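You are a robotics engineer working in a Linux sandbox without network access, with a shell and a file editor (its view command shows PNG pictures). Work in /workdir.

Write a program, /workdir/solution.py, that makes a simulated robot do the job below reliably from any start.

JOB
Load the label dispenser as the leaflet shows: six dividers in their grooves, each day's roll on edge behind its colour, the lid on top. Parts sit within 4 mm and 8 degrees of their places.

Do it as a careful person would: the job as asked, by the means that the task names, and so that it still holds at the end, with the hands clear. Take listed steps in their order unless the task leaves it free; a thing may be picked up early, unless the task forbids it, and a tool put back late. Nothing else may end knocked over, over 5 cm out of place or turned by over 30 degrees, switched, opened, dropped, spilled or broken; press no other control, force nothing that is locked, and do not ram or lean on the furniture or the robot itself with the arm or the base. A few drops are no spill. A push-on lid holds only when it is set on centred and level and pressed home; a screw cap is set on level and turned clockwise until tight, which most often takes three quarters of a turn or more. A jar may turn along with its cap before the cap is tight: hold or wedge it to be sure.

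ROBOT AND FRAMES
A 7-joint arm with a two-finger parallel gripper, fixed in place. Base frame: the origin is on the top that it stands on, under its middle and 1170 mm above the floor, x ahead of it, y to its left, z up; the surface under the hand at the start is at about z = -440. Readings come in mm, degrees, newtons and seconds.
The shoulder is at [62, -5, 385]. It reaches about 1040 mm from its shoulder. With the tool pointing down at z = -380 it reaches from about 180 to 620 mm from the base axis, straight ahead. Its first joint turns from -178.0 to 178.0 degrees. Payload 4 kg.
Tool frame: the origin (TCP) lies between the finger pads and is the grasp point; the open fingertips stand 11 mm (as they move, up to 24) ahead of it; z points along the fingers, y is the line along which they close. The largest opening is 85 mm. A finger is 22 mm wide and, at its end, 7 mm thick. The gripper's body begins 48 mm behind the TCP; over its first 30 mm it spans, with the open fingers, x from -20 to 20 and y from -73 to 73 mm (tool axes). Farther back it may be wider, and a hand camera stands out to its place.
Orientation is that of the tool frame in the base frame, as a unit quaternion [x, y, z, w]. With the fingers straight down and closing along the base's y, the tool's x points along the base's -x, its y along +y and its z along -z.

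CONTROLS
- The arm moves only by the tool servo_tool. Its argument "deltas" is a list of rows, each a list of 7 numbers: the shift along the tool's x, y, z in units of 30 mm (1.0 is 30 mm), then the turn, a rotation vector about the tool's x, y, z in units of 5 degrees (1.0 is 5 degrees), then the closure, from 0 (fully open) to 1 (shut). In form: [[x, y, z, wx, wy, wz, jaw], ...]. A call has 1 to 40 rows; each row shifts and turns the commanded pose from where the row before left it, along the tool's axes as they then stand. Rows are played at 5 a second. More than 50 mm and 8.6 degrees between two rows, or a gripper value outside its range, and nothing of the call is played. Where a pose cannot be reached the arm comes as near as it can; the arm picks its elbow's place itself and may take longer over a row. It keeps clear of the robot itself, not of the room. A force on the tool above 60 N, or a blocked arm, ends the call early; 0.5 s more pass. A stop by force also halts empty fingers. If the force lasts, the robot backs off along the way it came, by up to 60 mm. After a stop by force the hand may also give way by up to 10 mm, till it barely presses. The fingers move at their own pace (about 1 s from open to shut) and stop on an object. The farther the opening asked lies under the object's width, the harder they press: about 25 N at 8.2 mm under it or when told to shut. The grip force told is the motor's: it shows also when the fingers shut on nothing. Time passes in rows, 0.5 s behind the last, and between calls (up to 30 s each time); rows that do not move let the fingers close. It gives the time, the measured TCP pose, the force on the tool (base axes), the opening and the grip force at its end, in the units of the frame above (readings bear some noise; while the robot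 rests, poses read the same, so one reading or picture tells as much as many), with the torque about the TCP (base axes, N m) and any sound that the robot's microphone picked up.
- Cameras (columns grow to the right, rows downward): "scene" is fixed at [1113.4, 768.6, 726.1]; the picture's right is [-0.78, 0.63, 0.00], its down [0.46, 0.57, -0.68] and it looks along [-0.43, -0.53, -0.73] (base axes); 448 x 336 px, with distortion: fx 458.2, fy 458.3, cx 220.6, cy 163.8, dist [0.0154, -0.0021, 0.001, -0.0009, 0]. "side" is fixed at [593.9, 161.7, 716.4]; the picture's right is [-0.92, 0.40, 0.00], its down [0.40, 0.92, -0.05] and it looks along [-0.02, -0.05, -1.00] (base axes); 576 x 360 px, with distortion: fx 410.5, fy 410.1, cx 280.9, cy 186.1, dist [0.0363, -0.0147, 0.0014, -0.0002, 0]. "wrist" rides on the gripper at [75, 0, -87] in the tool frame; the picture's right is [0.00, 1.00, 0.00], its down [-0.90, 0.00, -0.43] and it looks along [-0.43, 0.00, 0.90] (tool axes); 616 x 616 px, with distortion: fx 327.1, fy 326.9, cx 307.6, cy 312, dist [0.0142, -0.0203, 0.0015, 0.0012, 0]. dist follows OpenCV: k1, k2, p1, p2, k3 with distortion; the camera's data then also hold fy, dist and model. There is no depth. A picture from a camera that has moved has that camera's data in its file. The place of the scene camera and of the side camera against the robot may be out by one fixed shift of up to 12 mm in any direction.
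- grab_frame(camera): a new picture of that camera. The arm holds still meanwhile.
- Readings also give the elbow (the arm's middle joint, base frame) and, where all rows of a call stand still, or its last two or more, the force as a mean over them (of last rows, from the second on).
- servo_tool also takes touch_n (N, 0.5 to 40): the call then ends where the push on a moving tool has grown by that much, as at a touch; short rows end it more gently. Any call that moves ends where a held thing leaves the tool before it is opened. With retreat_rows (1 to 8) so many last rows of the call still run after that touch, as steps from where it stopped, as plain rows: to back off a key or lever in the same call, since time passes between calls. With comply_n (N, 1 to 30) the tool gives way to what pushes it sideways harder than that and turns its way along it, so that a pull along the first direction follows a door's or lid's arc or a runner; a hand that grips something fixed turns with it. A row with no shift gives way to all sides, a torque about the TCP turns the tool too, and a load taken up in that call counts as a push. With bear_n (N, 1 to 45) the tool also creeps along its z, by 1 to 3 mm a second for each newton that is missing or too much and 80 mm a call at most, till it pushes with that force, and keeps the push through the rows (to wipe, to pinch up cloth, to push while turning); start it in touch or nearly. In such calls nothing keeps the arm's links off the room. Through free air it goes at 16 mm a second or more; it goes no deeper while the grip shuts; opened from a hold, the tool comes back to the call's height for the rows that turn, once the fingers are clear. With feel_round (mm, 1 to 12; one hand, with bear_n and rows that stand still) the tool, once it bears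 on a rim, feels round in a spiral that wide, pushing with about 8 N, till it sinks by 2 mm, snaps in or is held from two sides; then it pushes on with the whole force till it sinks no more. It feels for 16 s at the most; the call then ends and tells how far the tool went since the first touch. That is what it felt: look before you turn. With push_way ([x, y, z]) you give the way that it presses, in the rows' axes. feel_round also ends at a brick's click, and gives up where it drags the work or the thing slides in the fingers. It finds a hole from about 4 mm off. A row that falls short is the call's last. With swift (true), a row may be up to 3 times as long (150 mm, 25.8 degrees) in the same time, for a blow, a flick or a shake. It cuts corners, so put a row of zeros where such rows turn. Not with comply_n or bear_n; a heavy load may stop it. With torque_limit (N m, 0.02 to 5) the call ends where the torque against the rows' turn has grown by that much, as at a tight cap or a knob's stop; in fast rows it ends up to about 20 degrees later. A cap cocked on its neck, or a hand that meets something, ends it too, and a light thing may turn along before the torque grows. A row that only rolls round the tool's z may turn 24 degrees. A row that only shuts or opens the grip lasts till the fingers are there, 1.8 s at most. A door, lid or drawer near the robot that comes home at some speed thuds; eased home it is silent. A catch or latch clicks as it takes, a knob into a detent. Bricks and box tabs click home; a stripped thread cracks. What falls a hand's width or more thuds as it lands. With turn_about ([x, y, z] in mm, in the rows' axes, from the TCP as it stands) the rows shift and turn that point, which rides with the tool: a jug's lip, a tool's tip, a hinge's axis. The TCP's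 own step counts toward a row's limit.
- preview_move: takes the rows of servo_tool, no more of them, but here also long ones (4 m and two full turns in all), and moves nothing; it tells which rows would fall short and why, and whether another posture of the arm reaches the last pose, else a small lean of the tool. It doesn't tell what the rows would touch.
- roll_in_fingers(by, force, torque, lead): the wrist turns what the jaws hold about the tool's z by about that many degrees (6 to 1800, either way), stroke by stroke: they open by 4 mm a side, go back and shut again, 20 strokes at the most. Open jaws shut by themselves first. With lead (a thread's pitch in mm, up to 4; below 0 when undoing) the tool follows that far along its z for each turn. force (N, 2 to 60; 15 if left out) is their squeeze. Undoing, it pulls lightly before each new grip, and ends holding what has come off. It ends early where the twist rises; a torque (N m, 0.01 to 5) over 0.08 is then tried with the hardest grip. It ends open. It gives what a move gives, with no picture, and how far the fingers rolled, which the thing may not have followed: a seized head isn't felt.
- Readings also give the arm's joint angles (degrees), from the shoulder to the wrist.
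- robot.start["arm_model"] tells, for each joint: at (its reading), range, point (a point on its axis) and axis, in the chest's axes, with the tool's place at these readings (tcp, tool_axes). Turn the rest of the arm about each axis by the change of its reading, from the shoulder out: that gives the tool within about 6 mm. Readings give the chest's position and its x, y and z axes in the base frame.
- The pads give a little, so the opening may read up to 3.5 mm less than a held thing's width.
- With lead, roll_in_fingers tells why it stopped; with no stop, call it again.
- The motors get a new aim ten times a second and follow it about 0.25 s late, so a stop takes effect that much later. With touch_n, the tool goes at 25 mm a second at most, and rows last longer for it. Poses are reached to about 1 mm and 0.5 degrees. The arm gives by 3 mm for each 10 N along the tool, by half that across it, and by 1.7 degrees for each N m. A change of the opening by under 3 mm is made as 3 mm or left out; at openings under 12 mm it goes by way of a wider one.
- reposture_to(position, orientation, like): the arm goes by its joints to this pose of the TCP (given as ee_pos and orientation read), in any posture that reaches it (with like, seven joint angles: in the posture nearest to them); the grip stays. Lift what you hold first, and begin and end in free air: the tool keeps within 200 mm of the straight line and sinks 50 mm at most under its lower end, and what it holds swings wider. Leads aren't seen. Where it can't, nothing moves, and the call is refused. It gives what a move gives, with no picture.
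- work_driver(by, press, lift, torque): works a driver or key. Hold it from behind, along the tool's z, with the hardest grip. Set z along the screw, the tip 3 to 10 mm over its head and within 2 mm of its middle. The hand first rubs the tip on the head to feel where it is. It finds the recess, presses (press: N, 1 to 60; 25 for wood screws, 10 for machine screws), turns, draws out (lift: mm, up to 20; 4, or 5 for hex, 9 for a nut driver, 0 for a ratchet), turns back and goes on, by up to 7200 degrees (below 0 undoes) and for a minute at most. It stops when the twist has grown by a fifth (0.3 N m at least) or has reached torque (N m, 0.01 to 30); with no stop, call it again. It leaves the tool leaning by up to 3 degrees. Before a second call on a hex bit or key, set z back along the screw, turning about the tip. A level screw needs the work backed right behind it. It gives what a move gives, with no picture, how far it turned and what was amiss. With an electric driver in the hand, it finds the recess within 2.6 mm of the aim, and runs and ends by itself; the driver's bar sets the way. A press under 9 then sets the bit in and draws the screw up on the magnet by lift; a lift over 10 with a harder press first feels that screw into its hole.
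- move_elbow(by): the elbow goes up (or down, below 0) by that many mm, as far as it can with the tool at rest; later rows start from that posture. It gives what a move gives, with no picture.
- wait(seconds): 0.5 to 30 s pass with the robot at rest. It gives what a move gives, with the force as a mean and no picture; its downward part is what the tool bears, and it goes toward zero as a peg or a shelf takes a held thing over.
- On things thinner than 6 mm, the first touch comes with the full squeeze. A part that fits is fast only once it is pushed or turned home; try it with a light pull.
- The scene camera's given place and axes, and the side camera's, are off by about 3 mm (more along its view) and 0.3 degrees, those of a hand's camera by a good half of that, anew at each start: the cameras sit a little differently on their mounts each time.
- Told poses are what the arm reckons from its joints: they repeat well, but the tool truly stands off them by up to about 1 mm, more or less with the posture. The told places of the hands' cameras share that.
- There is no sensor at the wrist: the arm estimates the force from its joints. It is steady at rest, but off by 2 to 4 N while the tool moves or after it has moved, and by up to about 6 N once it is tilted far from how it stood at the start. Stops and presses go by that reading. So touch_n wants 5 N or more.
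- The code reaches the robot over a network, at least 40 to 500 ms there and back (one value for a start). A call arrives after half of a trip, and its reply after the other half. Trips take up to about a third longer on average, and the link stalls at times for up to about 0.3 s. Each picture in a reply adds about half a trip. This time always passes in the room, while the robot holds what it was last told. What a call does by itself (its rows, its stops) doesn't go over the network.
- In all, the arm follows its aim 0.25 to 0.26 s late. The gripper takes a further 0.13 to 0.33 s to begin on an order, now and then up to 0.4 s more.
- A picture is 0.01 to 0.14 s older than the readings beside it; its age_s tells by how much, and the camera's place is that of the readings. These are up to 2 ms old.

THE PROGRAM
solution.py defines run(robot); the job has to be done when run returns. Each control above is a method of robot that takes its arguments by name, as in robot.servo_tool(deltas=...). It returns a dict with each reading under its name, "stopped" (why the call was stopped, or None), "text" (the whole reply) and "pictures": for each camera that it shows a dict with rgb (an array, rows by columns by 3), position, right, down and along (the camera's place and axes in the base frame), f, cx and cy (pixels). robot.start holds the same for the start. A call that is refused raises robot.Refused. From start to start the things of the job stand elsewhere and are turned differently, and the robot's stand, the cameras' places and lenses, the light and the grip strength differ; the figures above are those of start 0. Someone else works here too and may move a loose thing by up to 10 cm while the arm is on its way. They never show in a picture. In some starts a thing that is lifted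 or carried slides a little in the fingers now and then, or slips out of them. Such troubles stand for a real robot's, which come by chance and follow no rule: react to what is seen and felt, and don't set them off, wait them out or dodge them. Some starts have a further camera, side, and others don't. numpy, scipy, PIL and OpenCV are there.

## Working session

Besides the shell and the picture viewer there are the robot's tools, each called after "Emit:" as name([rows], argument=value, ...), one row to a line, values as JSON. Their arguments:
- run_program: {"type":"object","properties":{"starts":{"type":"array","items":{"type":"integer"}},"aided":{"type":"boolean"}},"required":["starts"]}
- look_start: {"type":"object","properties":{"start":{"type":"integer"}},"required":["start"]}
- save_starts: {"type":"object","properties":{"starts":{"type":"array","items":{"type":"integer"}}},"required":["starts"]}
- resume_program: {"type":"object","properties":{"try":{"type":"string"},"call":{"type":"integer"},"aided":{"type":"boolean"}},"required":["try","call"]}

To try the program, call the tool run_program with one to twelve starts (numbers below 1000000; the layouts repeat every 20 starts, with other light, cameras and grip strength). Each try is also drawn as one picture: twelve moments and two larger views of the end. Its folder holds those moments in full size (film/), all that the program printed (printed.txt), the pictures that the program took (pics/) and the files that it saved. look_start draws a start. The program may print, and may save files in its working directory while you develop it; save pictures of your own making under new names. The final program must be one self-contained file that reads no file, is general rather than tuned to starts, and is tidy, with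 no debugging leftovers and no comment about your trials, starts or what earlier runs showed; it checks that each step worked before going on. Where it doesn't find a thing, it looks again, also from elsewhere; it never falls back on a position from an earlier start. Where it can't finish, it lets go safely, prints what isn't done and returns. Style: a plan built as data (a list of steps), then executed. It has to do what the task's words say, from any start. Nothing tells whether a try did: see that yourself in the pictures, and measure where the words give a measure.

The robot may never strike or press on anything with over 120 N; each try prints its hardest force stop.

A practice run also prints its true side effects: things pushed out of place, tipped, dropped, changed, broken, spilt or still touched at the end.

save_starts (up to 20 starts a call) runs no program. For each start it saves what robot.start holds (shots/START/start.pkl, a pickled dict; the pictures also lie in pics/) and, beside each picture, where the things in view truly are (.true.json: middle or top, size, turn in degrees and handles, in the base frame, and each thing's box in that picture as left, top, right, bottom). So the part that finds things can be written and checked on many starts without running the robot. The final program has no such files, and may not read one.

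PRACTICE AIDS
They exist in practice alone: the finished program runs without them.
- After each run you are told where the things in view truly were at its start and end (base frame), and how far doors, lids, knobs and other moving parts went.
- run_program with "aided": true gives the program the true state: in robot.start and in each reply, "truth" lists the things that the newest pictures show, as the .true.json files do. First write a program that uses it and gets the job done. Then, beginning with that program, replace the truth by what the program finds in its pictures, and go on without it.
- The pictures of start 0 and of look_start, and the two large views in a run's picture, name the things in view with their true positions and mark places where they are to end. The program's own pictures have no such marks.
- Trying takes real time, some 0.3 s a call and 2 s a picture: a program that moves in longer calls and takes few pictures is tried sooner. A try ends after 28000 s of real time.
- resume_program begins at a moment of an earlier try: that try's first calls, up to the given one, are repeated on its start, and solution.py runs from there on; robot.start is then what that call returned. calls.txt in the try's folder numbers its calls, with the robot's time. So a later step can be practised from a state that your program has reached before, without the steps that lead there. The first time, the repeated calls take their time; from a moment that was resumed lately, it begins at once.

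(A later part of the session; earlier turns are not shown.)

```bash
cd /workdir; cat src/f_grips.py
```

```text
# ---------------------------------------------------------------------------- grips

MOST_LEAN, MOST_TWIST, TRANSFER_COST = 62.0, 165.0, 60.0


@dataclass
class Grip:
    """The tool's pose in a part's frame as it takes the part, and as it then holds it.

    give: by how many degrees the tool may be askew as it takes the part.
    shifts: whether it moves the part so much as it shuts that the part has to stand free.
    """
    take: np.ndarray
    hold: np.ndarray
    width: float
    opening: float
    cost: float
    give: float = 0.0
    shifts: bool = False


def pinch(tips, heading, lean, width):
    return tool_pose(tips, heading, lean) @ pose_of(-fingertip(width) * Z)


def divider_grips():
    """By its faces. To reach far, the hand goes off the middle and leans a little out of the divider's plane."""
    for heading, lean, aside, height, tilt in itertools.product(
            (-90, 90), range(-30, 31, 3), (-18, -9, 0, 9, 18), (3, 11), (-20, -14, *range(-8, 9, 2), 14, 20)):
        tips = np.array([0, aside, height])
        hold = pinch(tips, heading, lean * X, 3)
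        cost = abs(lean) + 1.5 * abs(aside) + 2 * height + 6 * abs(tilt)
        yield Grip(turned(hold, tilt * Y, tips), hold, 3, max(20, 1.6 * abs(tilt)), cost, shifts=abs(tilt) > 8)


def roll_grips():
    """Across its round side, so that the fingers fit between the dividers."""
    for heading, lean, spin in itertools.product((0, 180), range(-24, 25, 2), range(-20, 21, 5)):
        hold = pose_of(turn=lean * X) @ pinch(-9 * Z, heading, 0 * X, 55)
        yield Grip(pose_of(turn=spin * X) @ hold, hold, 55, 72, abs(lean) + 2 * abs(spin))


def lid_grips():
    """By the sides of its handle, or else by the handle's ends."""
    for heading, lean in itertools.product((0, 90, 180, 270), range(-24, 25, 3)):
        width = 60 if heading % 180 else 14
        hold = pinch((18 + abs(lean) / 6) * Z, heading, lean * level(heading + 90), width)
        yield Grip(hold, hold, width, width + 17, abs(lean) + width / 2)


def other_divider_grips():
    """By its faces from any side, or across two edges with the fingers' leading corners just past it.

    Fingertips that stand square on it and barely pass it hold poorly.
    """
    for heading, lean, y, z in itertools.product((-90, 90), range(0, 360, 15), (-26, -13, 0, 13, 26), (-19, 0, 19)):
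        hold = pinch((0, y, z), heading, lean * X, 3)
        depth = -apply(inverse(hold), DIVIDER.points[::4])[:, 2].min() + fingertip(3)
        yield Grip(hold, hold, 3, 13, abs(depth - 28) / 2, 10)
    for (closing, along, width), side, angle, place, (past, cost) in itertools.product(
            [(Y, Z, DIVIDER_WIDTH), (Z, Y, DIVIDER_HEIGHT)], (-1, 1), range(0, 360, 15), (-15, 0, 15), [(1.4, 12), (6, 4), (11, 0)]):
        cosine, sine = level(angle)[:2].round(6)
        ahead, normal = cosine * X + sine * along, np.copysign(X, cosine)
        axes = np.column_stack([np.cross(side * closing, ahead), side * closing, ahead])
        corner = 11 * np.sign(axes[:, 0] @ normal) * axes[:, 0]
        hold = pose_of(place * along + past * normal - corner - fingertip(width) * ahead, axes)
        loose = past < 2 and sine == 0
        yield Grip(hold, hold, width, width + 10, 8 + cost + 70 * loose + abs(place) / 5, past - 1)


def other_roll_grips():
    """Across its round side from any angle, or by its faces."""
    for heading, lean, past, spin in itertools.product((0, 180), range(-90, 91, 15), (0, 4, 9), range(0, 360, 15)):
        hold = pose_of(turn=lean * Y) @ pinch(-past * Z, heading, 0 * X, 55)
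        yield Grip(pose_of(turn=spin * X) @ hold, hold, 55, 66, 2 * (9 - past), 10)
    for heading, lean, past, spin in itertools.product((-90, 90), (-25, 0, 25), (-8, 4), range(0, 360, 15)):
        hold = pose_of(turn=lean * X) @ pinch(-past * Z, heading, 0 * X, ROLL_WIDTH)
        yield Grip(pose_of(turn=spin * X) @ hold, hold, ROLL_WIDTH, 36, 10 - past, 8)


@dataclass
class Kind:
    """How one kind of part is handled.

    rests: how it may be put down on the table, upright first, each with how far it may drop into that.
    entry: how deep it sinks into its place. slack: how far short of that it counts as seated.
    release: by how much the fingers open to let go. in_hand_spread: how it may shift in them.
    """
    grips: list
    other_grips: list
    rests: list
    entry: float
    slack: float
    release: float
    in_hand_spread: tuple = None


LYING = [(np.eye(4), 0), (FLAT, 10), (inverse(FLAT), 10)]
KINDS = {
    DIVIDER: Kind(list(divider_grips()), list(other_divider_grips()),
                  LYING + [(pose_of(turn=turn * X), 0) for turn in (90, 270)], RIM - FLOOR, 4, 12),
    ROLL: Kind(list(roll_grips()), list(other_roll_grips()), LYING, END_TOP - FLOOR, 12, 6, (1.5, 0.5, 3, 0, 1.5, 1)),
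    LID: Kind(list(lid_grips()), [], LYING[:1], LID_SKIRT, 4, 20, (1.5, 1, 3, 1, 1.5, 0.7)),
}


def backed_off(part, grip):
    """The tool's pose from which it goes straight at a part."""
    points = apply(inverse(grip.take), part.shape.points)
    nearest = points[np.abs(points[:, :2]).max(1) < 40, 2].min()
    return part.pose @ grip.take @ pose_of((nearest - fingertip(grip.width) - 24) * Z)


def cheapest(options, count=None):
    """The first few (cost, ...) options that are possible at all, in the order of their cost."""
    return sorted(itertools.islice((option for option in options if option[0] < np.inf), count), key=lambda option: option[0])


@dataclass(eq=False)
class Stations:
    """Poses, all the same way up, in which a part may be put down to be gripped anew.

    drop: how far it may drop into them. onward: for each, the cost of loading the part from there.
    """
    poses: np.ndarray
    costs: np.ndarray
    drop: float = 0.0
    raised: bool = False

    def __post_init__(self):
        self.onward = np.full(len(self.poses), np.inf)


class Planner:
    """Chooses grips that the arm can reach and, for a part that has gone astray, that the hand has room for."""

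    def __init__(self, arm, bench, part, goal):
        self.arm, self.bench, self.part, self.goal, self.kind = arm, bench, part, goal, KINDS[part.shape]
        self.others = [thing for thing in bench.known if thing is not part]
        self.inner = min(off_axis(apply(thing.pose, thing.shape.points)).min() for thing in self.others)

    @functools.lru_cache
    def terrains(self, with_others):
        """What surely stands on the table, and what may."""
        return self.bench.floor.terrain(1.6, self.others if with_others else []), self.bench.floor.terrain(5)

    def can_carry(self, grip, goal):
        """Whether the joints allow the whole way to the part and on to a goal."""
        above, before, give = self.bench.above, backed_off(self.part, grip), goal @ grip.hold
        take = self.part.pose @ grip.take
        return self.arm.can_follow([above(before), before, take, above(take), above(give), give])

    def strain(self, tools, grip, wary=True):
        """The costs of many poses of the tool, by their lean, their twist and what may stand under the hand.

        If wary, it keeps a margin from the things known and from the end of the arm's reach.
        """
        lean, twist = lean_angle(tools), np.abs(self.arm.twist(tools))
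        possible = (lean < MOST_LEAN) & (twist < MOST_TWIST) & (np.abs(self.arm.stretch(tools)) < (0.1 if wary else 4))
        possible &= off_axis(wrist_of(tools)) > self.inner - 130
        costs = np.where(possible, lean / 3 + np.maximum(0, twist - 120) / 4, np.inf)
        if possible.any():
            points = apply_each(tools[possible], hand_corners(grip.opening, grip.width))
            sure, feared = self.bench.floor.headroom(points, np.array(self.terrains(wary)))
            costs[possible] += np.where(sure > 0, np.maximum(0, -feared) / 3, np.inf)
        return costs

    def gap(self, tool, opening, closing_to):
        """How near the hand comes to the table and to the other things."""
        return nearness(hand_shape(opening, closing_to), tool, self.others, self.bench.table)[1].min()

    def exact_strain(self, tool, grip):
        """The cost of one pose of the tool, with the things round it taken as they are shaped."""
        cost = self.strain(tool[None], grip, False)[0]
        for opening in (grip.width, grip.opening):
            gap = self.gap(tool, opening, grip.width) if cost < np.inf else 0
            cost += 2 * max(0, 4 - gap) + 25 * max(0, -0.5 - gap) if gap > -2 else np.inf
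        return cost

    def missed(self, tool):
        """The cost of trying again what has not worked before."""
        return 25 * sum(np.hypot(*apart(tool, earlier)) < 25 for _, earlier in self.part.misses)

    def risk(self, grip, pose):
        """The cost of gripping the part at a pose."""
        tool, hand = pose @ grip.take, hand_shape(grip.opening, grip.opening)
        cost = self.exact_strain(tool, grip) + self.missed(tool)
        fits = cost < np.inf and nearness(hand, tool, [replace(self.part, pose=pose)], -np.inf)[1].min() > -0.5
        return cost if fits else np.inf

    def loading_grip(self):
        """A grip with which the part can go straight to its place, or None."""
        arm, pose, goal = self.arm, self.part.pose, self.goal

        def cost(grip):
            tools = np.array([pose @ grip.take, goal @ grip.hold])
            twist = np.abs(arm.twist(tools)).max()
            return grip.cost + 12 * np.abs(arm.stretch(tools)).sum() + twist / 10 + max(0, twist - 120)

        ranked = sorted((grip for grip in self.kind.grips if self.part.astray or not grip.shifts), key=cost)
        if self.part.astray:
            options = ((cost(grip) + 2 * self.risk(grip, pose), grip)
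                       for grip in ranked if abs(arm.stretch(goal @ grip.hold)) < 4)
            ranked = [grip for _, grip in cheapest(options, 60)]
        return next((grip for grip in ranked[:3] + ranked[3:60:8] if self.can_carry(grip, goal)), None)

    def table_stations(self):
        """Yields the stations on bare spots of the table, those for the upright part first."""
        bench, floor, points = self.bench, self.bench.floor, self.part.shape.points
        room = floor.room(self.others)
        spots = [spot for spot in floor.grid[::3, ::3][room[::3, ::3] > 18] if np.allclose(bench.within_sector(spot), spot)
                 and off_axis(spot) > self.inner - 20 and np.linalg.norm(spot - self.arm.shoulder) < FARTHEST + WRIST_LENGTH + 20]
        places = [pose_of(spot, yaw * Z) for spot in spots[::len(spots) // 120 + 1] for yaw in range(0, 360, 15)]
        for turn, drop in self.kind.rests:
            poses = np.reshape(places, (-1, 4, 4)) @ shifted(turn, -apply(turn, points)[:, 2].min() * Z)
            margin = room[floor.cells(apply_each(poses, points[::6]))].min(1)
            yield Stations(poses[margin > 8], np.maximum(0, 30 - margin[margin > 8]), drop)

    def raised_stations(self):
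        """Yields the stations of a divider that is laid across three standing ones. There the hand has room to lean."""
        standing = [thing.pose for thing in self.bench.rack.contents + self.bench.dispenser.contents if thing.shape is DIVIDER]
        middles = [pose for pose in standing if sum(apart(pose, other)[0] < 40 for other in standing) == 3]
        places = [pose @ pose_of((DIVIDER_HEIGHT / 2 + 1.5) * Z, yaw * Z) for pose in middles for yaw in (90, 270)]
        if places and self.part.shape is DIVIDER:
            yield from (Stations(np.array(places) @ turn, np.full(len(places), 10.0), raised=True) for turn in (FLAT, inverse(FLAT)))

    def station_costs(self, groups, grip):
        """Yields for a grip: stations, which of them suit it, at what costs, and whether it can also take the part there."""
        for stations in groups:
            tools, low = stations.poses @ grip.hold, 0
            if len(tools) == 0 or lean_angle(tools[0]) > MOST_LEAN:
                continue
            if stations.raised:
                costs = np.array([self.exact_strain(tool, grip) for tool in tools])
            else:
                low = self.bench.table - 0.5 - apply(tools[0], hand_corners(grip.width, grip.width))[:, 2].min()
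                costs = self.strain(tools, grip) if low < stations.drop else np.inf
            suited = np.flatnonzero(costs < np.inf)
            if len(suited):
                yield stations, suited, (costs + stations.costs)[suited], low <= 0

    def links(self):
        """For each of the other grips, the best stations to go to: (cost of all the rest of the way, station).

        Works backwards: the way on from a station is a loading grip, or a transfer and the way on from there.
        """
        groups = [*self.table_stations(), *self.raised_stations()]
        upright = groups[0]
        for grip in self.kind.grips[::7]:
            if self.arm.stretch(self.goal @ grip.hold) == 0:
                upright.onward = np.minimum(upright.onward, grip.cost / 3 + self.strain(upright.poses @ grip.take, grip))
        links = [(grip, list(self.station_costs(groups, grip))) for grip in self.kind.other_grips]
        for grip, ends in 3 * links:
            best = min(((stations.onward[suited] + costs).min() for stations, suited, costs, _ in ends), default=np.inf)
            for stations, suited, costs, _ in (end for end in ends if end[3]):
                stations.onward[suited] = np.minimum(stations.onward[suited], TRANSFER_COST + grip.cost + costs + best)
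        return [(grip, cheapest((stations.onward[suited[k]] + costs[k], stations.poses[suited[k]])
                                for stations, suited, costs, _ in ends for k in np.argsort(stations.onward[suited] + costs)[:40:10]))
                for grip, ends in links]

    def ways_from(self, pose):
        """(cost, grip, station) for each way of bringing the part from a pose to a better one, the cheapest first."""
        options = []
        for grip, ways in self.links:
            if ways and lean_angle(pose @ grip.take) < MOST_LEAN:
                take = self.arm.reachable(pose @ grip.take, fingertip(grip.width)) if grip.give > 1 else pose @ grip.take
                taken = replace(grip, take=inverse(pose) @ take)
                askew = apart(taken.take, grip.take)[1]
                cost = grip.cost + 2 * askew + self.risk(taken, pose) if askew <= grip.give + 0.1 else np.inf
                options += [(cost + more, taken, station) for more, station in ways[:3]]
        return cheapest(options)

    def transfer(self):
        """For a part that cannot be loaded as it lies: a grip and a station to bring it to, or None."""
        for cost, grip, station in self.ways_from(self.part.pose)[:30]:
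            note("transfer", self.part.name, cost, 0, grip.width, self.part.pose @ grip.take, station, station @ grip.hold)
            if self.can_carry(grip, station):
                return grip, station
        return None

    def can_slide(self, shift):
        """Whether nothing stands in the way of the part."""
        shape, floor = self.part.shape, self.bench.floor
        poses = [shifted(self.part.pose, share * shift + 2 * Z) for share in np.linspace(0, 1, 2 + int(np.linalg.norm(shift) / 3))]
        return floor.depth[floor.cells(apply(poses[-1], shape.points))].max() == 0 and all(
            nearness(shape, pose, self.others, -np.inf)[1].min() > -1 for pose in poses[2:])

    def drag(self):
        """For a part that cannot be gripped as it lies: where shut fingers press on it, and how far they drag it."""
        part, presses, options = self.part, [], []
        points = apply(part.pose, part.shape.points * (1, 0.75, 0.75))
        points = points[~hidden(points + Z, part.position + 900 * Z, [(part.pose, part.shape.solids)])]
        for point, heading in itertools.product(points[::len(points) // 12 + 1], range(0, 360, 45)):
            tool = self.arm.reachable(pinch(point + 2 * Z, heading, 0 * X, 0), fingertip(0))
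            press = Grip(inverse(part.pose) @ tool, inverse(part.pose) @ tool, 0, 0, (point[2] - points[:, 2].min()) / 2)
            presses.append((press.cost + self.exact_strain(tool, press) + self.missed(tool), press))
        for shift in (length * level(way) for length in (18, 40, 80, 150) for way in range(0, 360, 20)):
            pose = shifted(part.pose, shift)
            onward = cheapest(((cost + self.exact_strain(pose @ press.take, press), press) for cost, press in cheapest(presses)), 3)
            if onward and self.can_slide(shift):
                then = min([600 + np.linalg.norm(pose[:3, 3] - self.arm.shoulder)] + [way[0] for way in self.ways_from(pose)])
                options.append((onward[0][0] + then + np.linalg.norm(shift) / 4, onward[0][1], shift))
        for cost, press, shift in cheapest(options)[:10]:
            note("drag", cost, part.pose @ press.take, shift)
            if self.can_carry(press, shifted(part.pose, shift)):
                return press, shift
        raise Trouble(f"the hand cannot get at the {part.name}")
```

```bash
cd /workdir; cat src/g_job.py
```

```text
# ---------------------------------------------------------------------------- handling

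NUDGES = sorted(itertools.product((0, 0.9, -0.9, 1.8, -1.8), (0, 1.1, -1.1, 2.2, -2.2, 3.3, -3.3)),
                key=lambda nudge: np.hypot(2.6 * nudge[0], nudge[1]))[:23]
TOUCH, CARRY_HEIGHT, MOST_REGRIPS = 7.0, 96.0, 8


def sits(pose, goal):
    distance, angle = apart(pose, goal)
    return distance < 3.5 and angle < 6


class Loader:
    """Takes parts and sets them into the dispenser."""

    def __init__(self, arm, bench):
        self.arm, self.bench = arm, bench
        self.part, self.grip, self.held, self.origin = None, None, None, None

    def follow(self, thing, view):
        """Makes sure that a thing stands where it stood. If it has been moved, learns where to and starts anew."""
        found = self.bench.track(thing, view)
        distance, angle = apart(thing.pose, found.pose)
        if found.merit < FOUND:
            self.bench.overviews = []
            if self.part is not None:
                self.put_back()
            self.bench.find(thing, thing.position)
            raise Trouble(f"the {thing.name} had to be looked for")
        thing.move_to(found.pose)
        if distance > 12 or angle > 6:
            raise Trouble(f"the {thing.name} has been moved")

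    def approach(self, part, grip):
        """Goes to a part, and makes sure from afar and from near that it stands where it stood."""
        arm, bench, holder = self.arm, self.bench, self.bench.holder_of(part) or part
        aside = part.pose[:3, 0] * np.sign(part.pose[:3, 0] @ (bench.dispenser.position - part.position))
        arm.opening = grip.opening
        bench.travel(bench.above(shifted(part.pose @ grip.take, 50 * aside)))
        views = [arm.view()]
        self.follow(holder, views[0])
        arm.move(arm.reachable(shifted(backed_off(part, grip), 25 * aside)))
        views.append(arm.view())
        self.follow(holder, views[1])
        found = fit(part.shape, part.pose, views, (1.5, 1.5, 0.4, 0.3, 0.3, 1.5), bench.bodies(part))
        note("part", part.name, found)
        if found.merit < 0.8 * FOUND:
            part.astray = True
            raise Trouble(f"the {part.name} is not where it was")
        part.pose = found.pose
        arm.move(backed_off(part, grip))

    def take(self, planner, grip):
        arm, bench, part = self.arm, self.bench, planner.part
        if part.astray:
            part.misses.append((part.pose, part.pose @ grip.take))
            arm.opening = grip.opening
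            bench.travel(backed_off(part, grip))
        else:
            self.approach(part, grip)
        start, tool, part.astray = arm.aim, part.pose @ grip.take, True
        short = arm.feel(tool, 8)
        note("down", short)
        if grip.width > 55 and planner.gap(tool, grip.width, grip.width) < 1.5:
            advance = fingertip(grip.width) - fingertip(grip.opening)
            arm.feel(tool @ pose_of((advance + 3) * Z), 6, 2)
            note("ground", inverse(tool) @ arm.pose, advance)
            arm.move(arm.aim @ pose_of((1 - advance) * Z))
        if short > 4:
            arm.move(start, stride=12)
            raise Trouble(f"the fingers met something above the {part.name}")
        arm.grip(0)
        note("gripped", arm.width)
        if not max(1, grip.width - 4) < arm.width < grip.width + 2:
            arm.grip(grip.opening)
            arm.move(start, stride=12)
            raise Trouble(f"the fingers missed the {part.name}")
        holder = bench.holder_of(part)
        if holder:
            holder.contents.remove(part)
        self.part, self.grip, self.held, self.origin, part.misses = part, grip, inverse(grip.hold), arm.aim, []
        arm.move(shifted(arm.aim, 22 * Z), stride=8)

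    def still_held(self):
        return self.part is not None and self.arm.width > max(1, self.grip.width - 5)

    def look_in_hand(self):
        """A picture in which the held part is measured anew, since it may have slid."""
        part, view = self.part, self.arm.view()
        if not self.still_held():
            raise Trouble(f"the {part.name} has slipped out of the fingers")
        taken = inverse(self.grip.hold)
        if part.shape is DIVIDER:
            measured = divider_in_hand(view, taken)
        else:
            fits = [fit(part.shape, view.tool @ taken @ pose_of(-drop * Z), [view], KINDS[part.shape].in_hand_spread) for drop in (0, 6)]
            found = max(fits, key=lambda found: found.merit)
            note("hand fit", found)
            measured = inverse(view.tool) @ found.pose if found.merit > 0.8 * FOUND else self.held
        distance, angle = apart(self.held, measured)
        if distance > 2.3 or angle > 2:
            self.held = measured
        part.pose = view.tool @ self.held
        note("held", part.name, inverse(taken) @ self.held, part.pose, inverse(taken) @ measured)
        return view

    def carry_height(self, *poses):
        """How high the tool has to be, turned as in these poses, for the held part to pass over everything."""
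        return CARRY_HEIGHT + max(pose[2, 3] - apply(pose @ self.held, self.part.shape.points)[:, 2].min() for pose in poses)

    def carry(self, goal):
        self.bench.travel(goal, self.carry_height(self.arm.aim, goal))

    def sighting_pose(self, pose):
        """A pose above the given one from which the held part hides little of the dispenser."""
        if self.part.shape is not LID:
            return self.bench.above(pose, self.carry_height(pose))
        across = self.bench.dispenser.pose[:3, 1]
        return self.bench.above(shifted(pose, (150 if abs(pose[:3, 1] @ across) > 0.7 else 100) * across), 240)

    def set_in(self, place):
        """Lowers the held part into its place by touch, and lets go once it is all the way down."""
        arm, bench, part, kind = self.arm, self.bench, self.part, KINDS[self.part.shape]
        dispenser = bench.dispenser

        def tool_at(x, y, z):
            return dispenser.pose @ pose_of((x, y, z)) @ place @ inverse(self.held)

        self.carry(self.sighting_pose(tool_at(0, 0, 0)))
        view = self.look_in_hand()
        known = dispenser.pose
        self.follow(dispenser, view)
        self.refine_dispenser(view)
        if part.shape is LID and apart(known, dispenser.pose)[0] < 4:
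            dispenser.move_to(known)
        self.carry(bench.above(tool_at(0, 0, 0), self.carry_height(tool_at(0, 0, 0))))
        for x, y in NUDGES:
            arm.move(tool_at(x, y, kind.entry + 20))
            view = self.look_in_hand()
            if part.shape is not LID:
                self.follow(dispenser, view)
                self.refine_dispenser(view)
            arm.move(tool_at(x, y, kind.entry + 12))
            short = arm.feel(tool_at(x, y, -2), TOUCH) - 2
            note("seat", part.name, (x, y), short, arm.state["wrist_force"])
            if short < kind.slack:
                part.pose = dispenser.pose @ place
                dispenser.contents.append(part)
                return self.let_go(min(self.grip.width + kind.release, FULL_OPENING), 42)
            arm.move(shifted(arm.aim, 10 * Z), stride=8)
        self.put_back()
        raise Trouble(f"the {part.name} does not go in")

    def refine_dispenser(self, view):
        dispenser = self.bench.dispenser
        found = fit(DISPENSER, dispenser.pose, [view], (1, 1, 0.3, 0.05, 0.05, 0.5), self.bench.bodies(dispenser))
        note("refine", found)
        if found.merit > 0.8 * FOUND:
            dispenser.move_to(found.pose)

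    def let_go(self, opening, retreat):
        self.arm.grip(opening)
        self.part = None
        self.arm.move(self.arm.aim @ pose_of(-retreat * Z), stride=12)

    def set_down(self, tool):
        """Lowers the held part by touch to where the tool is at about this pose, and lets go."""
        self.arm.move(shifted(tool, 14 * Z), stride=12)
        self.arm.feel(shifted(tool, -4 * Z), 5, 2)
        note("set down", inverse(tool) @ self.arm.pose)
        self.part.pose = self.arm.pose @ self.held
        self.let_go(self.grip.opening, 55)

    def put_back(self):
        """Returns the held part to where it was taken."""
        tool = self.origin @ inverse(self.grip.hold) @ inverse(self.held)
        self.carry(shifted(tool, 45 * Z))
        self.set_down(tool)

    def drag(self, part, press, shift):
        """Drags a part along under the shut fingertips."""
        arm, tool = self.arm, part.pose @ press.take
        part.misses.append((part.pose, tool))
        arm.opening = 0
        self.bench.travel(shifted(tool, 25 * Z))
        short = arm.feel(shifted(tool, -8 * Z), 5, 3)
        note("pressed", short)
        if short < 16:
            arm.play(arm.route(arm.aim, [shifted(arm.aim, shift)], 4, False), bear_n=5)
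            arm.aim, part.pose = arm.pose, shifted(part.pose, shift)
        arm.move(shifted(arm.aim, 25 * Z), stride=12)

    def rearrange(self, planner):
        """Brings a part that lies badly into a better pose."""
        arm, part, way = self.arm, planner.part, planner.transfer()
        if way is None:
            return self.drag(part, *planner.drag())
        grip, station = way
        self.take(planner, grip)
        self.carry(shifted(station @ grip.hold, 40 * Z))
        view = arm.view()
        found = fit(part.shape, view.tool @ self.held, [view], SKETCHES[part.shape].spread)
        note("loose", found, grip.hold @ inverse(view.tool) @ found.pose)
        if found.merit > FOUND and grip.width > 3:
            self.held = inverse(view.tool) @ found.pose
        self.set_down(station @ inverse(self.held))

    def check(self, part, place):
        """Looks whether a part that has been let go sits in its place."""
        arm, bench, views = self.arm, self.bench, []
        above = bench.above(arm.aim, 240 if part.shape is LID else CLEAR_HEIGHT)
        for aside in (45, -45):
            bench.travel(arm.reachable(shifted(above, aside * bench.dispenser.pose[:3, 0])))
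            views.append(arm.view())
            if part.shape is not LID:
                self.follow(bench.dispenser, views[-1])
                self.refine_dispenser(views[-1])
            goal = bench.dispenser.pose @ place
            spread = (1.2, 2, 2, 0 if part.shape is ROLL else 2, 1.5, 1)
            fits = [fit(part.shape, shifted(goal, high * Z), views, spread, bench.bodies(part)) for high in (0, 9, 18)]
            found = max(fits, key=lambda found: found.merit - 0.01 * apart(found.pose, goal)[0])
            note("check", part.name, found, inverse(goal) @ found.pose)
            if found.merit > 0.8 * FOUND and sits(found.pose, goal):
                return
        raise Trouble(f"the {part.name} does not sit in its place")

    def load(self, part, place):
        """Brings a part into its place from wherever it is."""
        bench = self.bench
        if self.part is not None:
            tool = bench.dispenser.pose @ place @ inverse(self.held)
            if not self.arm.can_follow([bench.above(tool), tool]):
                self.put_back()
        for _ in range(MOST_REGRIPS):
            if self.part is not None:
                self.set_in(place)
                return self.check(part, place)
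            if part.astray:
                bench.locate(part)
                if sits(part.pose, bench.dispenser.pose @ place):
                    return bench.dispenser.contents.append(part)
            planner = Planner(self.arm, bench, part, bench.dispenser.pose @ place)
            grip = planner.loading_grip()
            if grip:
                self.take(planner, grip)
            elif part.astray:
                self.rearrange(planner)
            else:
                part.astray = True
        raise Trouble(f"the {part.name} is not to be gripped as it has to be")

    def load_divider(self, k):
        self.load(self.bench.dividers[k], pose_of((PITCH * (k - 2.5), 0, FLOOR + DIVIDER_HEIGHT / 2)))

    def load_roll(self, k):
        self.load(self.bench.rolls[k], pose_of((PITCH * (k - 3), 0, FLOOR + ROLL_RADIUS)))

    def load_lid(self):
        self.load(self.bench.lid, pose_of((END_TOP - LID_SKIRT) * Z))

    def recover(self):
        """After trouble: notes a part that has slipped, puts back one that cannot be loaded as it is held, and rises."""
        if self.part is not None and not self.still_held():
            self.part.pose, self.part = self.arm.pose @ self.held, None
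        elif self.part is not None and not any(self.grip is grip for grip in KINDS[self.part.shape].grips):
            self.put_back()
        self.stand_clear()

    def stand_clear(self):
        if self.bench.table is not None and self.arm.aim[2, 3] < self.bench.table + CLEAR_HEIGHT:
            self.arm.move(self.bench.above(self.arm.aim), stride=16)

    def withdraw(self):
        """Gives up: returns what is held, or else lowers it where it is, and takes the hand clear."""
        def lower():
            self.arm.feel(self.bench.above(self.arm.aim, 20), TOUCH)
            self.let_go(self.grip.opening, 55)

        for way in (self.put_back, lower):
            with contextlib.suppress(Trouble, self.arm.robot.Refused):
                if self.still_held():
                    way()
        with contextlib.suppress(Trouble, self.arm.robot.Refused):
            self.stand_clear()


# ---------------------------------------------------------------------------- the plan

ATTEMPTS = 10


@dataclass
class Step:
    title: str
    action: callable
    arguments: tuple = ()


def make_plan(bench, loader):
    return [
        Step("find the dispenser", bench.find_dispenser),
        Step("read the colour strip", bench.read_strip),
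        Step("find the rolls", bench.find_rolls),
        Step("find the lid", bench.find_lid),
        Step("find the dividers", bench.find_dividers),
        *(Step(f"stand divider {k + 1} in its groove", loader.load_divider, (k,)) for k in range(6)),
        *(Step(f"stand the {day} roll in its bay", loader.load_roll, (k,)) for k, day in enumerate(DAYS)),
        Step("put the lid on", loader.load_lid),
        Step("take the hand clear", loader.stand_clear),
    ]


def execute(step, loader, robot):
    """Tries a step until it has worked. Returns whether it has."""
    for attempt in range(ATTEMPTS):
        note("step", step.title)
        try:
            if attempt:
                loader.recover()
            step.action(*step.arguments)
            return True
        except (Trouble, robot.Refused) as trouble:
            print(f"Trying to {step.title}: {trouble}")
            note("TROUBLE", str(trouble))
    return False


def run(robot):
    arm = Arm(robot)
    bench = Bench(arm)
    loader = Loader(arm, bench)
    plan = make_plan(bench, loader)
    for number, step in enumerate(plan):
        if not execute(step, loader, robot):
            loader.withdraw()
            print("Not done: " + "; ".join(left.title for left in plan[number:]) + ".")
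            return
    print("The dispenser is loaded and its lid is on.")
```

```bash
cd /workdir; sed -n 72,142p src/d_arm.py; sed -n 1,32p src/e_bench.py; cat rc.py; cat lg.py; cat show.py; cat sub.py; ls runs | tail; ls runs/021*
```

```text
    def twist(self, pose):
        """The camera's heading, counted from straight away from the shoulder."""
        return wrap(heading_of(pose) - bearing(pose[..., :3, 3] - self.shoulder))

    def line(self, start, goal, stride, eased=True):
        """Poses on the way from start to goal. The camera never swings past the robot's side of the tool."""
        origin, run = start[:3, 3], goal[:3, 3] - start[:3, 3]
        sweep = wrap(bearing(goal[:3, 3] - self.shoulder) - bearing(origin - self.shoulder))
        turn, tilt = self.twist(goal) - self.twist(start) + sweep, lean_of(goal) - lean_of(start)
        if abs(wrap(turn)) < 15:
            turn = wrap(turn)
        size = max(np.linalg.norm(run) / stride, np.hypot(turn, np.linalg.norm(tilt)) / (stride / 5))
        count = max(1, int(np.ceil(size)))
        pace = np.minimum(1, 0.4 * np.minimum(np.arange(count + 2) + 1, np.arange(count + 2)[::-1] + 1))
        pace = pace if eased and count > 1 else np.ones(count)
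        shares = np.cumsum(pace)[:-1] / pace.sum()
        return [self.reachable(tool_pose(origin + s * run, heading_of(start) + s * turn, lean_of(start) + s * tilt))
                for s in shares] + [goal]

    def route(self, start, goals, stride, eased=True):
        poses = [start]
        for goal in goals:
            if max(apart(poses[-1], goal)) > 0.05:
                poses += self.line(poses[-1], goal, stride, eased)
        return poses

    def play(self, poses, **options):
        """Runs through the poses. Returns why the arm stopped early, or None."""
        for first in range(0, len(poses) - 1, 40):
            part = poses[first:first + 41]
            self.state = self.robot.servo_tool(deltas=rows_through(part, self.opening), **options)
            stopped = self.state["stopped"] or ("out of reach" if "out of reach" in self.state["text"] else None)
            if stopped:
                self.aim = self.pose
                return stopped
            self.aim = part[-1]
        return None

    def move(self, *goals, stride=36.0):
        """Moves through free air."""
        poses = self.route(self.aim, goals, stride)
        stopped = self.play(poses + poses[-1:])
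        if stopped:
            raise Trouble(f"the arm stopped: {stopped}")
        miss = inverse(self.aim) @ self.pose
        share = 0.25 if np.linalg.norm(miss[:3, 3]) < 3 else 1.0
        self.aim = self.aim @ pose_of(share * miss[:3, 3], share * turn_of(miss))

    def feel(self, goal, force, stride=4.0):
        """Moves slowly until it is there or touches. Returns how far short it ended."""
        stopped = self.play(self.route(self.aim, [goal], stride, False), touch_n=force)
        if stopped and "as much as was asked" not in stopped:
            raise Trouble(f"the arm stopped: {stopped}")
        return float(np.linalg.norm(self.pose[:3, 3] - goal[:3, 3]))

    def grip(self, opening):
        self.opening = float(opening)
        self.play([self.aim] * 3)

    def raise_elbow(self):
        self.state = self.robot.move_elbow(by=300)
        self.aim = self.pose

    def can_follow(self, goals):
        """Whether the joints allow a way through these poses."""
        for stride in (120, 200, 400):
            poses = self.route(self.aim, goals, stride, False)
            if len(poses) <= 41:
                break
        reply = self.robot.preview_move(deltas=rows_through(poses, self.opening))
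        return "short" not in reply["text"]
# ---------------------------------------------------------------------------- what stands where

CLEAR_HEIGHT, SURE = 160.0, 1.0


@dataclass(eq=False)
class Thing:
    name: str
    shape: Shape
    pose: np.ndarray = field(default_factory=pose_of)
    contents: list = field(default_factory=list)
    colour: np.ndarray = None
    astray: bool = False
    misses: list = field(default_factory=list)

    @property
    def position(self):
        return self.pose[:3, 3]

    def whole(self):
        """Its shape together with what stands in it."""
        return joined([(thing.shape, inverse(self.pose) @ thing.pose) for thing in (self, *self.contents)])

    def move_to(self, pose):
        """Sets it down level at another pose, with all that stands in it."""
        pose = pose_of(pose[:3, 3], bearing(pose[:3, 0]) * Z)
        for thing in self.contents:
            thing.pose = pose @ inverse(self.pose) @ thing.pose
        self.pose = pose


class Bench:
from lg import *
def tl(T): return f"{T[:3,3].round().astype(int).tolist()} lean{lean_angle(T):.0f}>{bearing(T[:3,2]):.0f} hd{heading_of(T):.0f}"
def pp(T): return f"{T[:3,3].round().astype(int).tolist()} n{T[:3,0].round(2).tolist()} up{T[2,2]:.2f}"
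d=glob.glob('runs/'+sys.argv[1].replace('/','_start'))[0]; lo,hi=(int(sys.argv[2]),int(sys.argv[3])) if len(sys.argv)>2 else (0,9999)
truth=[]; on=False; best=0
for e in raw(d):
    if e[0]!='note':
        if e[0]=='grab_frame' and e[3].get('truth'): truth=(e[3]['truth']+truth)[:80]
        if lo<=e[1]<=hi and e[0]=='servo_tool':
            s=e[3].get('stopped') or ''; r=[l[40:130] for l in e[3]['text'].split('\n') if 'out of reach' in l]
            if (s and 'as much' not in s and 'test' not in s) or r:
                T=pose_of(e[3]['ee_pos'],Rotation.from_quat(e[3]['orientation']).as_matrix())
                print(e[1],'>>',s[8:75],r or '',len(e[2]['deltas']),tl(T),np.round([v for k,v in e[3].items() if 'joint' in k and 'angle' in k][0]).astype(int).tolist())
        continue
    n=e[2]
    if n[0]=='DROP' or n[0]=='TROUBLE': on=True
    if n[0]=='sighting': best=max(best,n[2])
    if not lo<=e[1]<=hi or not on: best=0 if n[0]=='located' else best; continue
    if n[0]=='located':
        t=min(truth,key=lambda t:np.linalg.norm(t['centre']-n[2][:3,3]),default=None)
        print(e[1],'located',n[1],pp(n[2]),f'credit {best:.2f}',t and f"err {(n[2][:3,3]-t['centre']).round().astype(int).tolist()}"); best=0
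    elif n[0]=='transfer': last=n
    elif n[0]=='drag': lastd=n
    elif n[0]=='pressed': print(e[1],f'  drag c{lastd[1]:.0f}',tl(lastd[2]),fmt(lastd[3]),'short',fmt(n[1]))
    elif n[0]=='down':
        if 'last' in dir() and last: print(e[1],f'  transfer c{last[2]:.0f} n{last[3]} w{last[4]:.0f}',tl(last[5]),'->',pp(last[6]),tl(last[7])); last=None
        print(e[1],'  down',fmt(n[1]))
    elif n[0]=='TROUBLE':
        if 'last' in dir() and last: print(e[1],f'  (transfer c{last[2]:.0f} n{last[3]} w{last[4]:.0f}',tl(last[5]),'->',pp(last[6]),tl(last[7])); last=None
        if 'arm stopped' not in n[1]: print(e[1],'TROUBLE',n[1])
    elif n[0] in('DROP','gripped','set down','forget'): print(e[1],' ',*[fmt(a) for a in n])
    elif n[0]=='loose': print(e[1],'  loose',f'{n[1][2]:.2f}',fmt(n[2]))
    elif n[0]=='check':
        if np.linalg.norm(n[3][:3,3])<3.5 and n[2][2]>.4: print(e[1],'OK'); on=False
from dv import *
import sys
def fmt(a):
    if isinstance(a,tuple) and a and isinstance(a[0],str) and a[0]=='fit': return f"<{a[2]:.2f} n{a[3]} {np.r_[a[1][:3,3],bearing(a[1][:3,0])].round(1).tolist()}>"
    if isinstance(a,np.ndarray) and a.shape==(4,4): return str(p6(a).round(1).tolist())
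    if isinstance(a,np.ndarray): return str(a.round(0).astype(int).tolist())
    if isinstance(a,(list,tuple)): return '['+' '.join(fmt(x) for x in a)+']'
    if isinstance(a,(float,np.floating)): return f'{a:.2f}'
    return str(a)
def raw(d): return pickle.load(open(d+'/log.pkl','rb'))
def show(d,lo=0,hi=9999,keys=None):
    for e in raw(d):
        if not lo<=e[1]<=hi: continue
        if e[0]=='note':
            if keys is None or e[2][0] in keys: print(e[1],*[fmt(a) for a in e[2]])
        elif e[0]=='preview_move':
            if 'short' in e[3]['text']: print(e[1],'PREVIEW',e[3]['text'][:200])
        elif e[0]!='start' and e[0]!='grab_frame' and ((e[3].get('stopped') and 'as much as' not in e[3]['stopped']) or 'sound' in e[3]['text'] or 'out of reach' in e[3]['text']):
            print(e[1],'>>',e[3].get('stopped'),[l[:160] for l in e[3]['text'].split('\n') if 'reach' in l or 'sound' in l])
if __name__=='__main__':
    d=glob.glob('runs/'+sys.argv[1].replace('/','_start'))[0]
    show(d,int(sys.argv[2]),int(sys.argv[3]),sys.argv[4].split(',') if len(sys.argv)>4 else None)
from dv import *
import sys
d=glob.glob('runs/'+sys.argv[1].replace('/','_start'))[0]
L=load(d); V=views_of(L)
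lo,hi=int(sys.argv[2]),int(sys.argv[3]); cols=int(sys.argv[4]) if len(sys.argv)>4 else 4; sc=float(sys.argv[5]) if len(sys.argv)>5 else .5
ims=[]
for n,v in V.items():
    if lo<=n<=hi:
        nxt=[e[2] for e in L if e[0]=='note' and e[2][0]=='located' and n<=e[1]<=n+6]
        items=[]
        if nxt:
            nm=nxt[0][1]; items=[(DIVIDER if nm=='divider' else LID if nm=='lid' else ROLL,nxt[0][2])]
        ims.append(label(draw(v,items,1),str(n)))
montage(ims,cols,'v/a.png',sc)
def sub(f,*pairs):
    s=open(f).read()
    for a,b in pairs:
        assert s.count(a)==1,(f,a,s.count(a))
        s=s.replace(a,b)
    open(f,'w').write(s)
015_start3
016_start3
017_start3
018_start3
019_start5
020_start3
021_start3
021_start4
021_start5
021_start6
runs/021_start3:
calls.txt
film
film.png
log.pkl
pics
printed.txt
solution.py

runs/021_start4:
calls.txt
film
film.png
log.pkl
pics
printed.txt
solution.py

runs/021_start5:
calls.txt
film
film.png
log.pkl
pics
printed.txt
solution.py

runs/021_start6:
calls.txt
film
film.png
log.pkl
pics
printed.txt
solution.py
```

```bash
cd /workdir; cat src/c_zzz_fallen.py; cat pl.py
```

```text
# ---------------------------------------------------------------------------- finding what has fallen

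def tilts(step, most=90):
    """Turns that lean z all round by up to an angle, about step degrees apart."""
    rings = [(tilt, max(1, round(360 * np.sin(np.radians(tilt)) / step))) for tilt in np.arange(0, most + 1, step)]
    return [pose_of(turn=tilt * level(360 * k / count)) for tilt, count in rings for k in range(count)]


def outside(points, bodies):
    """How far each point lies outside the (pose, solids) bodies; below 0 if it lies in one."""
    distance = np.full(len(points), 1e3)
    for pose, solids in bodies:
        local = apply(inverse(pose), points)
        for normals, low, high in solids:
            along = local @ normals.T
            distance = np.minimum(distance, np.maximum(low - along, along - high).max(1))
    return distance


def edge_cells(shape, pose, view, bodies):
    """The direction, row and column of each of a shape's edge points that a view shows."""
    points, tangents = apply(pose, shape.points), shape.tangents @ pose[:3, :3].T
    shown = view.sees(points, bodies) & on_outline(shape, pose, view)
    pixels = view.project(points[shown])[0]
    columns, rows = np.rint(pixels).astype(int).T
    return direction_index(view.project(points[shown] + tangents[shown])[0] - pixels), rows, columns


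def unexplained_edges(view, things):
    """A picture's edges, sorted by their direction, without those of the given things."""
    maps = directed_edges(cv2.GaussianBlur(view.rgb, (0, 0), 0.7), 1.2)
    explained = np.zeros_like(maps)
    bodies = [(thing.pose, thing.shape.solids) for thing in things]
    for thing in things:
        directions, rows, columns = edge_cells(thing.shape, thing.pose, view, bodies)
        for turn in (-1, 0, 1):
            explained[(directions + turn) % 12, rows, columns] = 1
    maps *= 1 - 0.85 * np.array([cv2.dilate(m, np.ones((5, 5))) for m in explained])
    maps = np.array([cv2.GaussianBlur(cv2.dilate(m, np.ones((3, 3))), (0, 0), 1.2) for m in maps])
    return maps - 0.8 * maps.mean(0)


class EdgeVolume:
    """How well several views bear out an unexplained edge, by its direction and its place over the table."""
    DIRECTIONS = np.array([tilt[:3, 2] for tilt in tilts(22.5)])

    def __init__(self, views, things, centre, half, height, cell):
        self.cell, sides = cell, np.arange(-half, half, cell)
        grid = centre + np.stack(np.meshgrid(sides, sides, np.arange(0, height, cell), indexing="ij"), -1)
        points = grid.reshape(-1, 3)
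        bodies = [(thing.pose, thing.shape.solids) for thing in things if np.abs(thing.position - centre).max() < half + 130]
        total = np.zeros((len(self.DIRECTIONS), len(points)), np.float32)
        self.bodies, self.edges = bodies, [(view, unexplained_edges(view, things)) for view in views]
        for view, maps in self.edges:
            seen = view.sees(points, bodies)
            pixels = view.project(points[seen])[0]
            slopes = np.stack([view.project(points[seen] + axis)[0] - pixels for axis in (X, Y, Z)], -1).astype(np.float32)
            columns, rows = np.rint(pixels).astype(int).T
            total[:, ~seen] += 0.1
            for k, direction in enumerate(self.DIRECTIONS.astype(np.float32)):
                total[k, seen] += maps[direction_index(slopes @ direction), rows, columns]
        total[:, outside(points, bodies) < -1.5] = -len(views)
        self.worth = (total * (200 / len(views))).astype(np.int16).reshape(-1, *grid.shape[:3])
        self.grid, self.remoteness = grid, (((grid - centre)[..., :2] / half) ** 2).sum(-1)

    def support(self, shape, pose):
        """How well the unexplained edges bear out a shape at a pose."""
        worth = []
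        for view, maps in self.edges:
            worth += list(maps[edge_cells(shape, pose, view, [*self.bodies, (pose, shape.solids)])])
        return np.mean(worth)

    def candidates(self, sketch, turns, floor):
        """Yields poses of a sketch turned in the given ways: good matches near the middle and off the clutter first."""
        size = np.array(self.worth.shape[1:])
        best, best_turn = np.zeros(size, np.float32), np.zeros(size, int)
        for number, turn in enumerate(turns):
            points = apply(turn, sketch.points)
            cells = np.rint(points / self.cell).astype(int)
            directions = np.abs(apply(turn, sketch.tangents) @ self.DIRECTIONS.T).argmax(1)
            shown = np.flatnonzero(~hidden(points, 500 * Z, [(turn, sketch.solids)]))
            low = np.maximum(-cells.min(0), 0)
            high = np.maximum(size - cells.max(0), low)

            def window(cell):
                return tuple(map(slice, low + cell, high + cell))

            total = np.zeros(high - low, np.int16)
            for k in shown:
                total += self.worth[directions[k]][window(cells[k])]
            better = total > best[window(0)] * len(shown)
            best[window(0)][better], best_turn[window(0)][better] = total[better] / len(shown), number
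        best, given = best / 200 - 0.12 * self.remoteness - floor.clutter[floor.cells(self.grid)], []
        for cell in zip(*np.unravel_index(np.argsort(-best, axis=None)[:3000], size)):
            pose = shifted(turns[best_turn[cell]], self.grid[cell])
            points = apply(pose, sketch.points)
            if all(cdist(points, other).min(1).max() > 3 * self.cell for other in given):
                given.append(points)
                yield pose


@dataclass
class Sketch:
    """A part's main edges and the ways in which it may lie, for a search in a block with such cells."""
    shape: Shape
    turns: list
    cell: int
    spread: tuple


FLAT = pose_of(turn=90 * Y)
SKETCHES = {
    DIVIDER: Sketch(make_shape([(side * 37 * Y - 24 * Z, side * 37 * Y + 24 * Z, 1) for side in (-1, 1)]
                               + [(side * 29.5 * Z - 32 * Y, side * 29.5 * Z + 32 * Y, 1) for side in (-1, 1)], [], 7),
                    [tilt @ pose_of(turn=spin * Z) @ FLAT for tilt in tilts(9) for spin in range(0, 180, 9)],
                    3, (2, 2, 2, 3, 3, 3)),
    ROLL: Sketch(make_shape([(x * X + r * upright(a), x * X + r * upright(a + 20), 1) for x in (-12.5, 12.5)
                             for r in (ROLL_RADIUS + 0.4, CORE_RADIUS) for a in range(0, 360, 20)], ROLL.solids, 99),
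                 [tilt @ FLAT for tilt in tilts(9)], 3, (2, 2, 2, 0, 3, 3)),
    LID: Sketch(make_shape(rectangle(0, 0, 118.3, 45.7, LID_TOP) + rectangle(0, 0, 29.5, 6.2, HANDLE_TOP - 0.8), [], 14),
                [tilt @ pose_of(turn=spin * Z) for tilt in tilts(6, 54) for spin in range(0, 180, 4)],
                5, (3, 3, 3, 3, 2, 2)),
}


def nearness(shape, pose, things, table):
    """Points on a shape and on the things round it, and how far each is from the other party."""
    own = apply(pose, shape.points)
    near = [thing for thing in things if outside(thing.position[None], [(pose, shape.solids)])[0] < 160]
    theirs = np.vstack([np.zeros((0, 3))] + [apply(thing.pose, thing.shape.points) for thing in near])
    gaps = np.minimum(own[:, 2] - table, outside(own, [(thing.pose, thing.shape.solids) for thing in near]))
    return np.vstack([own, theirs]), np.concatenate([gaps, outside(theirs, [(pose, shape.solids)])])


def rests(shape, pose, things, table, slack):
    """Whether a part at this pose would be borne by what it touches."""
    points, gaps = nearness(shape, pose, things, table)
    touching = points[gaps < slack] - pose[:3, 3]
    return len(touching) > 0 and min((touching @ level(a)).max() for a in range(0, 360, 15)) > -2 * slack


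def pierced(shape, pose, things):
    """How many points of the holders would stand over a part at this pose."""
    points = np.vstack([apply(thing.pose, thing.shape.points) for thing in things if thing.shape not in SKETCHES])
    core = [(normals, low + np.minimum(3, (high - low) / 4), high - np.minimum(3, (high - low) / 4)) for normals, low, high in shape.solids]
    return hidden(points, pose[:3, 3] - 1e4 * Z, [(pose, core)]).sum()


class FloorPlan:
    """Where the table is bare, and where something unknown covers it."""
    CELL, HALF = 6.0, 600.0

    def __init__(self, views, things, centre):
        self.grid = ground_grid(centre, self.HALF, self.CELL)
        points, bodies = self.grid.reshape(-1, 3), [(thing.pose, thing.shape.solids) for thing in things]
        gap = outside(points + 3 * Z, bodies)
        votes, explained = np.zeros(len(points)), np.zeros(len(points), bool)
        for view in views:
            image, seen = rectify(view, self.grid)
            logs, covered = np.log(image + 12).reshape(-1, 3), hidden(points, view.eye, bodies)
            shown = seen.ravel() & ~covered
            explained |= seen.ravel() & covered
            if (shown & (gap < 40)).sum() > 50:
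                logs -= np.median(logs[shown & (gap < 40)], 0)
                votes += shown * np.where((logs.std(1) < 0.075) & (logs.mean(1) > -0.7), 1, -1)
        size, patch = self.grid.shape[:2], np.ones((5, 5))
        bare = binary_opening((votes > 0).reshape(size), patch)
        unknown = binary_opening(~bare & ~explained.reshape(size), patch)
        self.depth = self.CELL * distance_transform_edt(unknown)
        self.clutter = np.maximum(cv2.GaussianBlur(unknown * 1.0, (0, 0), 60 / self.CELL) - 0.25, 0)
        self.table = centre[2]

    def cells(self, points):
        cells = np.clip(np.rint((points - self.grid[0, 0]) / self.CELL).astype(int), 0, len(self.grid) - 1)
        return cells[..., 1], cells[..., 0]

    def terrain(self, slope, things=()):
        """The heights of the given things, and of the unknown ones if these rise at such a slope.

        Those may be as high as a standing leaflet, or as the top that the robot stands on.
        """
        tops = np.full(self.depth.shape, -np.inf)
        for points in (apply(thing.pose, thing.shape.points) for thing in things):
            np.maximum.at(tops, self.cells(points), points[:, 2])
        unknown = np.minimum(self.table + slope * self.depth, max(self.table + 290, 0))
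        return np.maximum(maximum_filter(tops, 3), np.where(self.depth > 0, unknown, -np.inf))

    def headroom(self, points, terrain):
        return (points[..., 2] - terrain[(..., *self.cells(points))]).min(-1)

    def room(self, things):
        """How far each cell is from the given things and from the unknown ones."""
        gap = outside(self.grid.reshape(-1, 3) + 3 * Z, [(thing.pose, thing.shape.solids) for thing in things])
        return self.CELL * distance_transform_edt((self.depth == 0) & (gap > 0).reshape(self.depth.shape))


def sightings(shape, views, things, floor, centre, expected=(), wide=False):
    """(credit, pose) for where round a spot a part of this shape shows, apart from the things known; the likeliest first."""
    sketch, table = SKETCHES[shape], centre[2]
    bodies = [(thing.pose, thing.shape.solids) for thing in things]
    block_size = (450, 70, 5) if wide else (45 * sketch.cell, 30 + 32 * sketch.cell, sketch.cell)
    volume, ranked = EdgeVolume(views, things, centre, *block_size), []
    guesses = itertools.chain(expected, volume.candidates(sketch.shape, sketch.turns, floor))
    guesses = (guess for guess in guesses if rests(shape, guess, things, table, 6))
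    for guess, flip in itertools.product(itertools.islice(guesses, 16), (0, 180) if shape is DIVIDER else (0,)):
        found = fit(shape, guess @ pose_of(turn=flip * X), views, sketch.spread, bodies)
        if found.merit > 0.8 * FOUND:
            pose = found.pose
            overlap = max(0, -2 - nearness(shape, pose, things, table)[1].min()) + min(pierced(shape, pose, things), 16) / 2
            doubt = 0.03 * overlap + 0.1 * (not rests(shape, pose, things, table, 3)) + floor.clutter[floor.cells(pose[:3, 3])]
            ranked.append((found.merit + volume.support(shape, pose) - doubt, pose))
    return sorted(ranked, key=lambda pair: -pair[0])
from q4 import *
class FakeArm(Arm):
    def __init__(s,shoulder): s.shoulder=shoulder; s.aim=np.eye(4)
    def can_follow(s,g): return True
class FakeBench(Bench):
    def __init__(s,arm,things,table,floor):
        s.arm,s.known,s.table,s.floor=arm,things,table,floor
        for t in things:
            if t.name in('dispenser','rack','tray','lid'): setattr(s,t.name,t)
        for h in (s.dispenser,s.rack):
            if not h.contents: h.contents=[t for t in things[:-1] if t.shape is DIVIDER and abs((inverse(h.pose)@t.pose)[1,3])<4 and abs((inverse(h.pose)@t.pose)[0,3])<100 and t.pose[2,2]>.99]
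def tl(T): return f"{T[:3,3].round().astype(int).tolist()} lean{lean_angle(T):.0f}>{bearing(T[:3,2]):.0f} hd{heading_of(T):.0f}"
def pp(T): return f"{T[:3,3].round().astype(int).tolist()} n{T[:3,0].round(1).tolist()} up{T[2,2]:.1f}"
CACHE={}
SHO=np.array([60,0,384.7])
def chain_plan(b,part,steps=5):
    k=sum(t.shape is part.shape and np.linalg.norm(t.position-b.dispenser.position)<110 for t in b.known if t is not part)
    goal=b.dispenser.pose@(pose_of((PITCH*(min(k,5)-2.5),0,35)) if part.shape is DIVIDER else pose_of((PITCH*(min(k,6)-3),0,32.5)))
    part.astray=True; out=[]; t0=time.time()
    for _ in range(steps):
        p=Planner(b.arm,b,part,goal)
        if 'l' in CACHE: p.__dict__['links']=CACHE['l']
        g=p.loading_grip()
        if g: out.append('LOAD'); break
        r=p.transfer()
        if CACHE.get('on'): CACHE['l']=p.links
        if not r:
            try: g,sh=p.drag()
            except Trouble: out.append('FAIL'); break
            out.append(f'DRAG c{_N[-1][1]:.0f} {sh[:2].round()} {tl(part.pose@g.take)}'); part.pose=shifted(part.pose,sh); continue
        g,st=r
        out.append(f'c{_N[-1][2]:.0f} w{g.width:.0f} L{lean_angle(part.pose@g.take):.0f}/{lean_angle(st@g.hold):.0f} {pp(st)}'); part.pose=b.tidied(part.shape,st)
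    return ' | '.join(out)+f' {time.time()-t0:.0f}s'
import dv; _N=dv._N
if __name__=='__main__':
  for a in sys.argv[1:]:
    run,ns=a.split(':'); L=load('runs/'+run.replace('/','_start')); V=views_of(L)
    for n in map(int,ns.split(',')):
        e=[e for e in L if e[0]=='note' and e[2][0]=='located' and e[1]==n][0]
        th=[Thing(k,SH.get(k,ROLL),p) for k,p in e[2][3]]
        vs=[v for k,v in V.items() if k<=n+(8 if run.startswith('012') else 0)][-8:]
        b=FakeBench(FakeArm(SHO),th,th[0].position[2],FloorPlan(vs,th,th[0].position))
        print(run,n,pp(th[-1].pose),'=>',chain_plan(b,th[-1]),flush=True)
```

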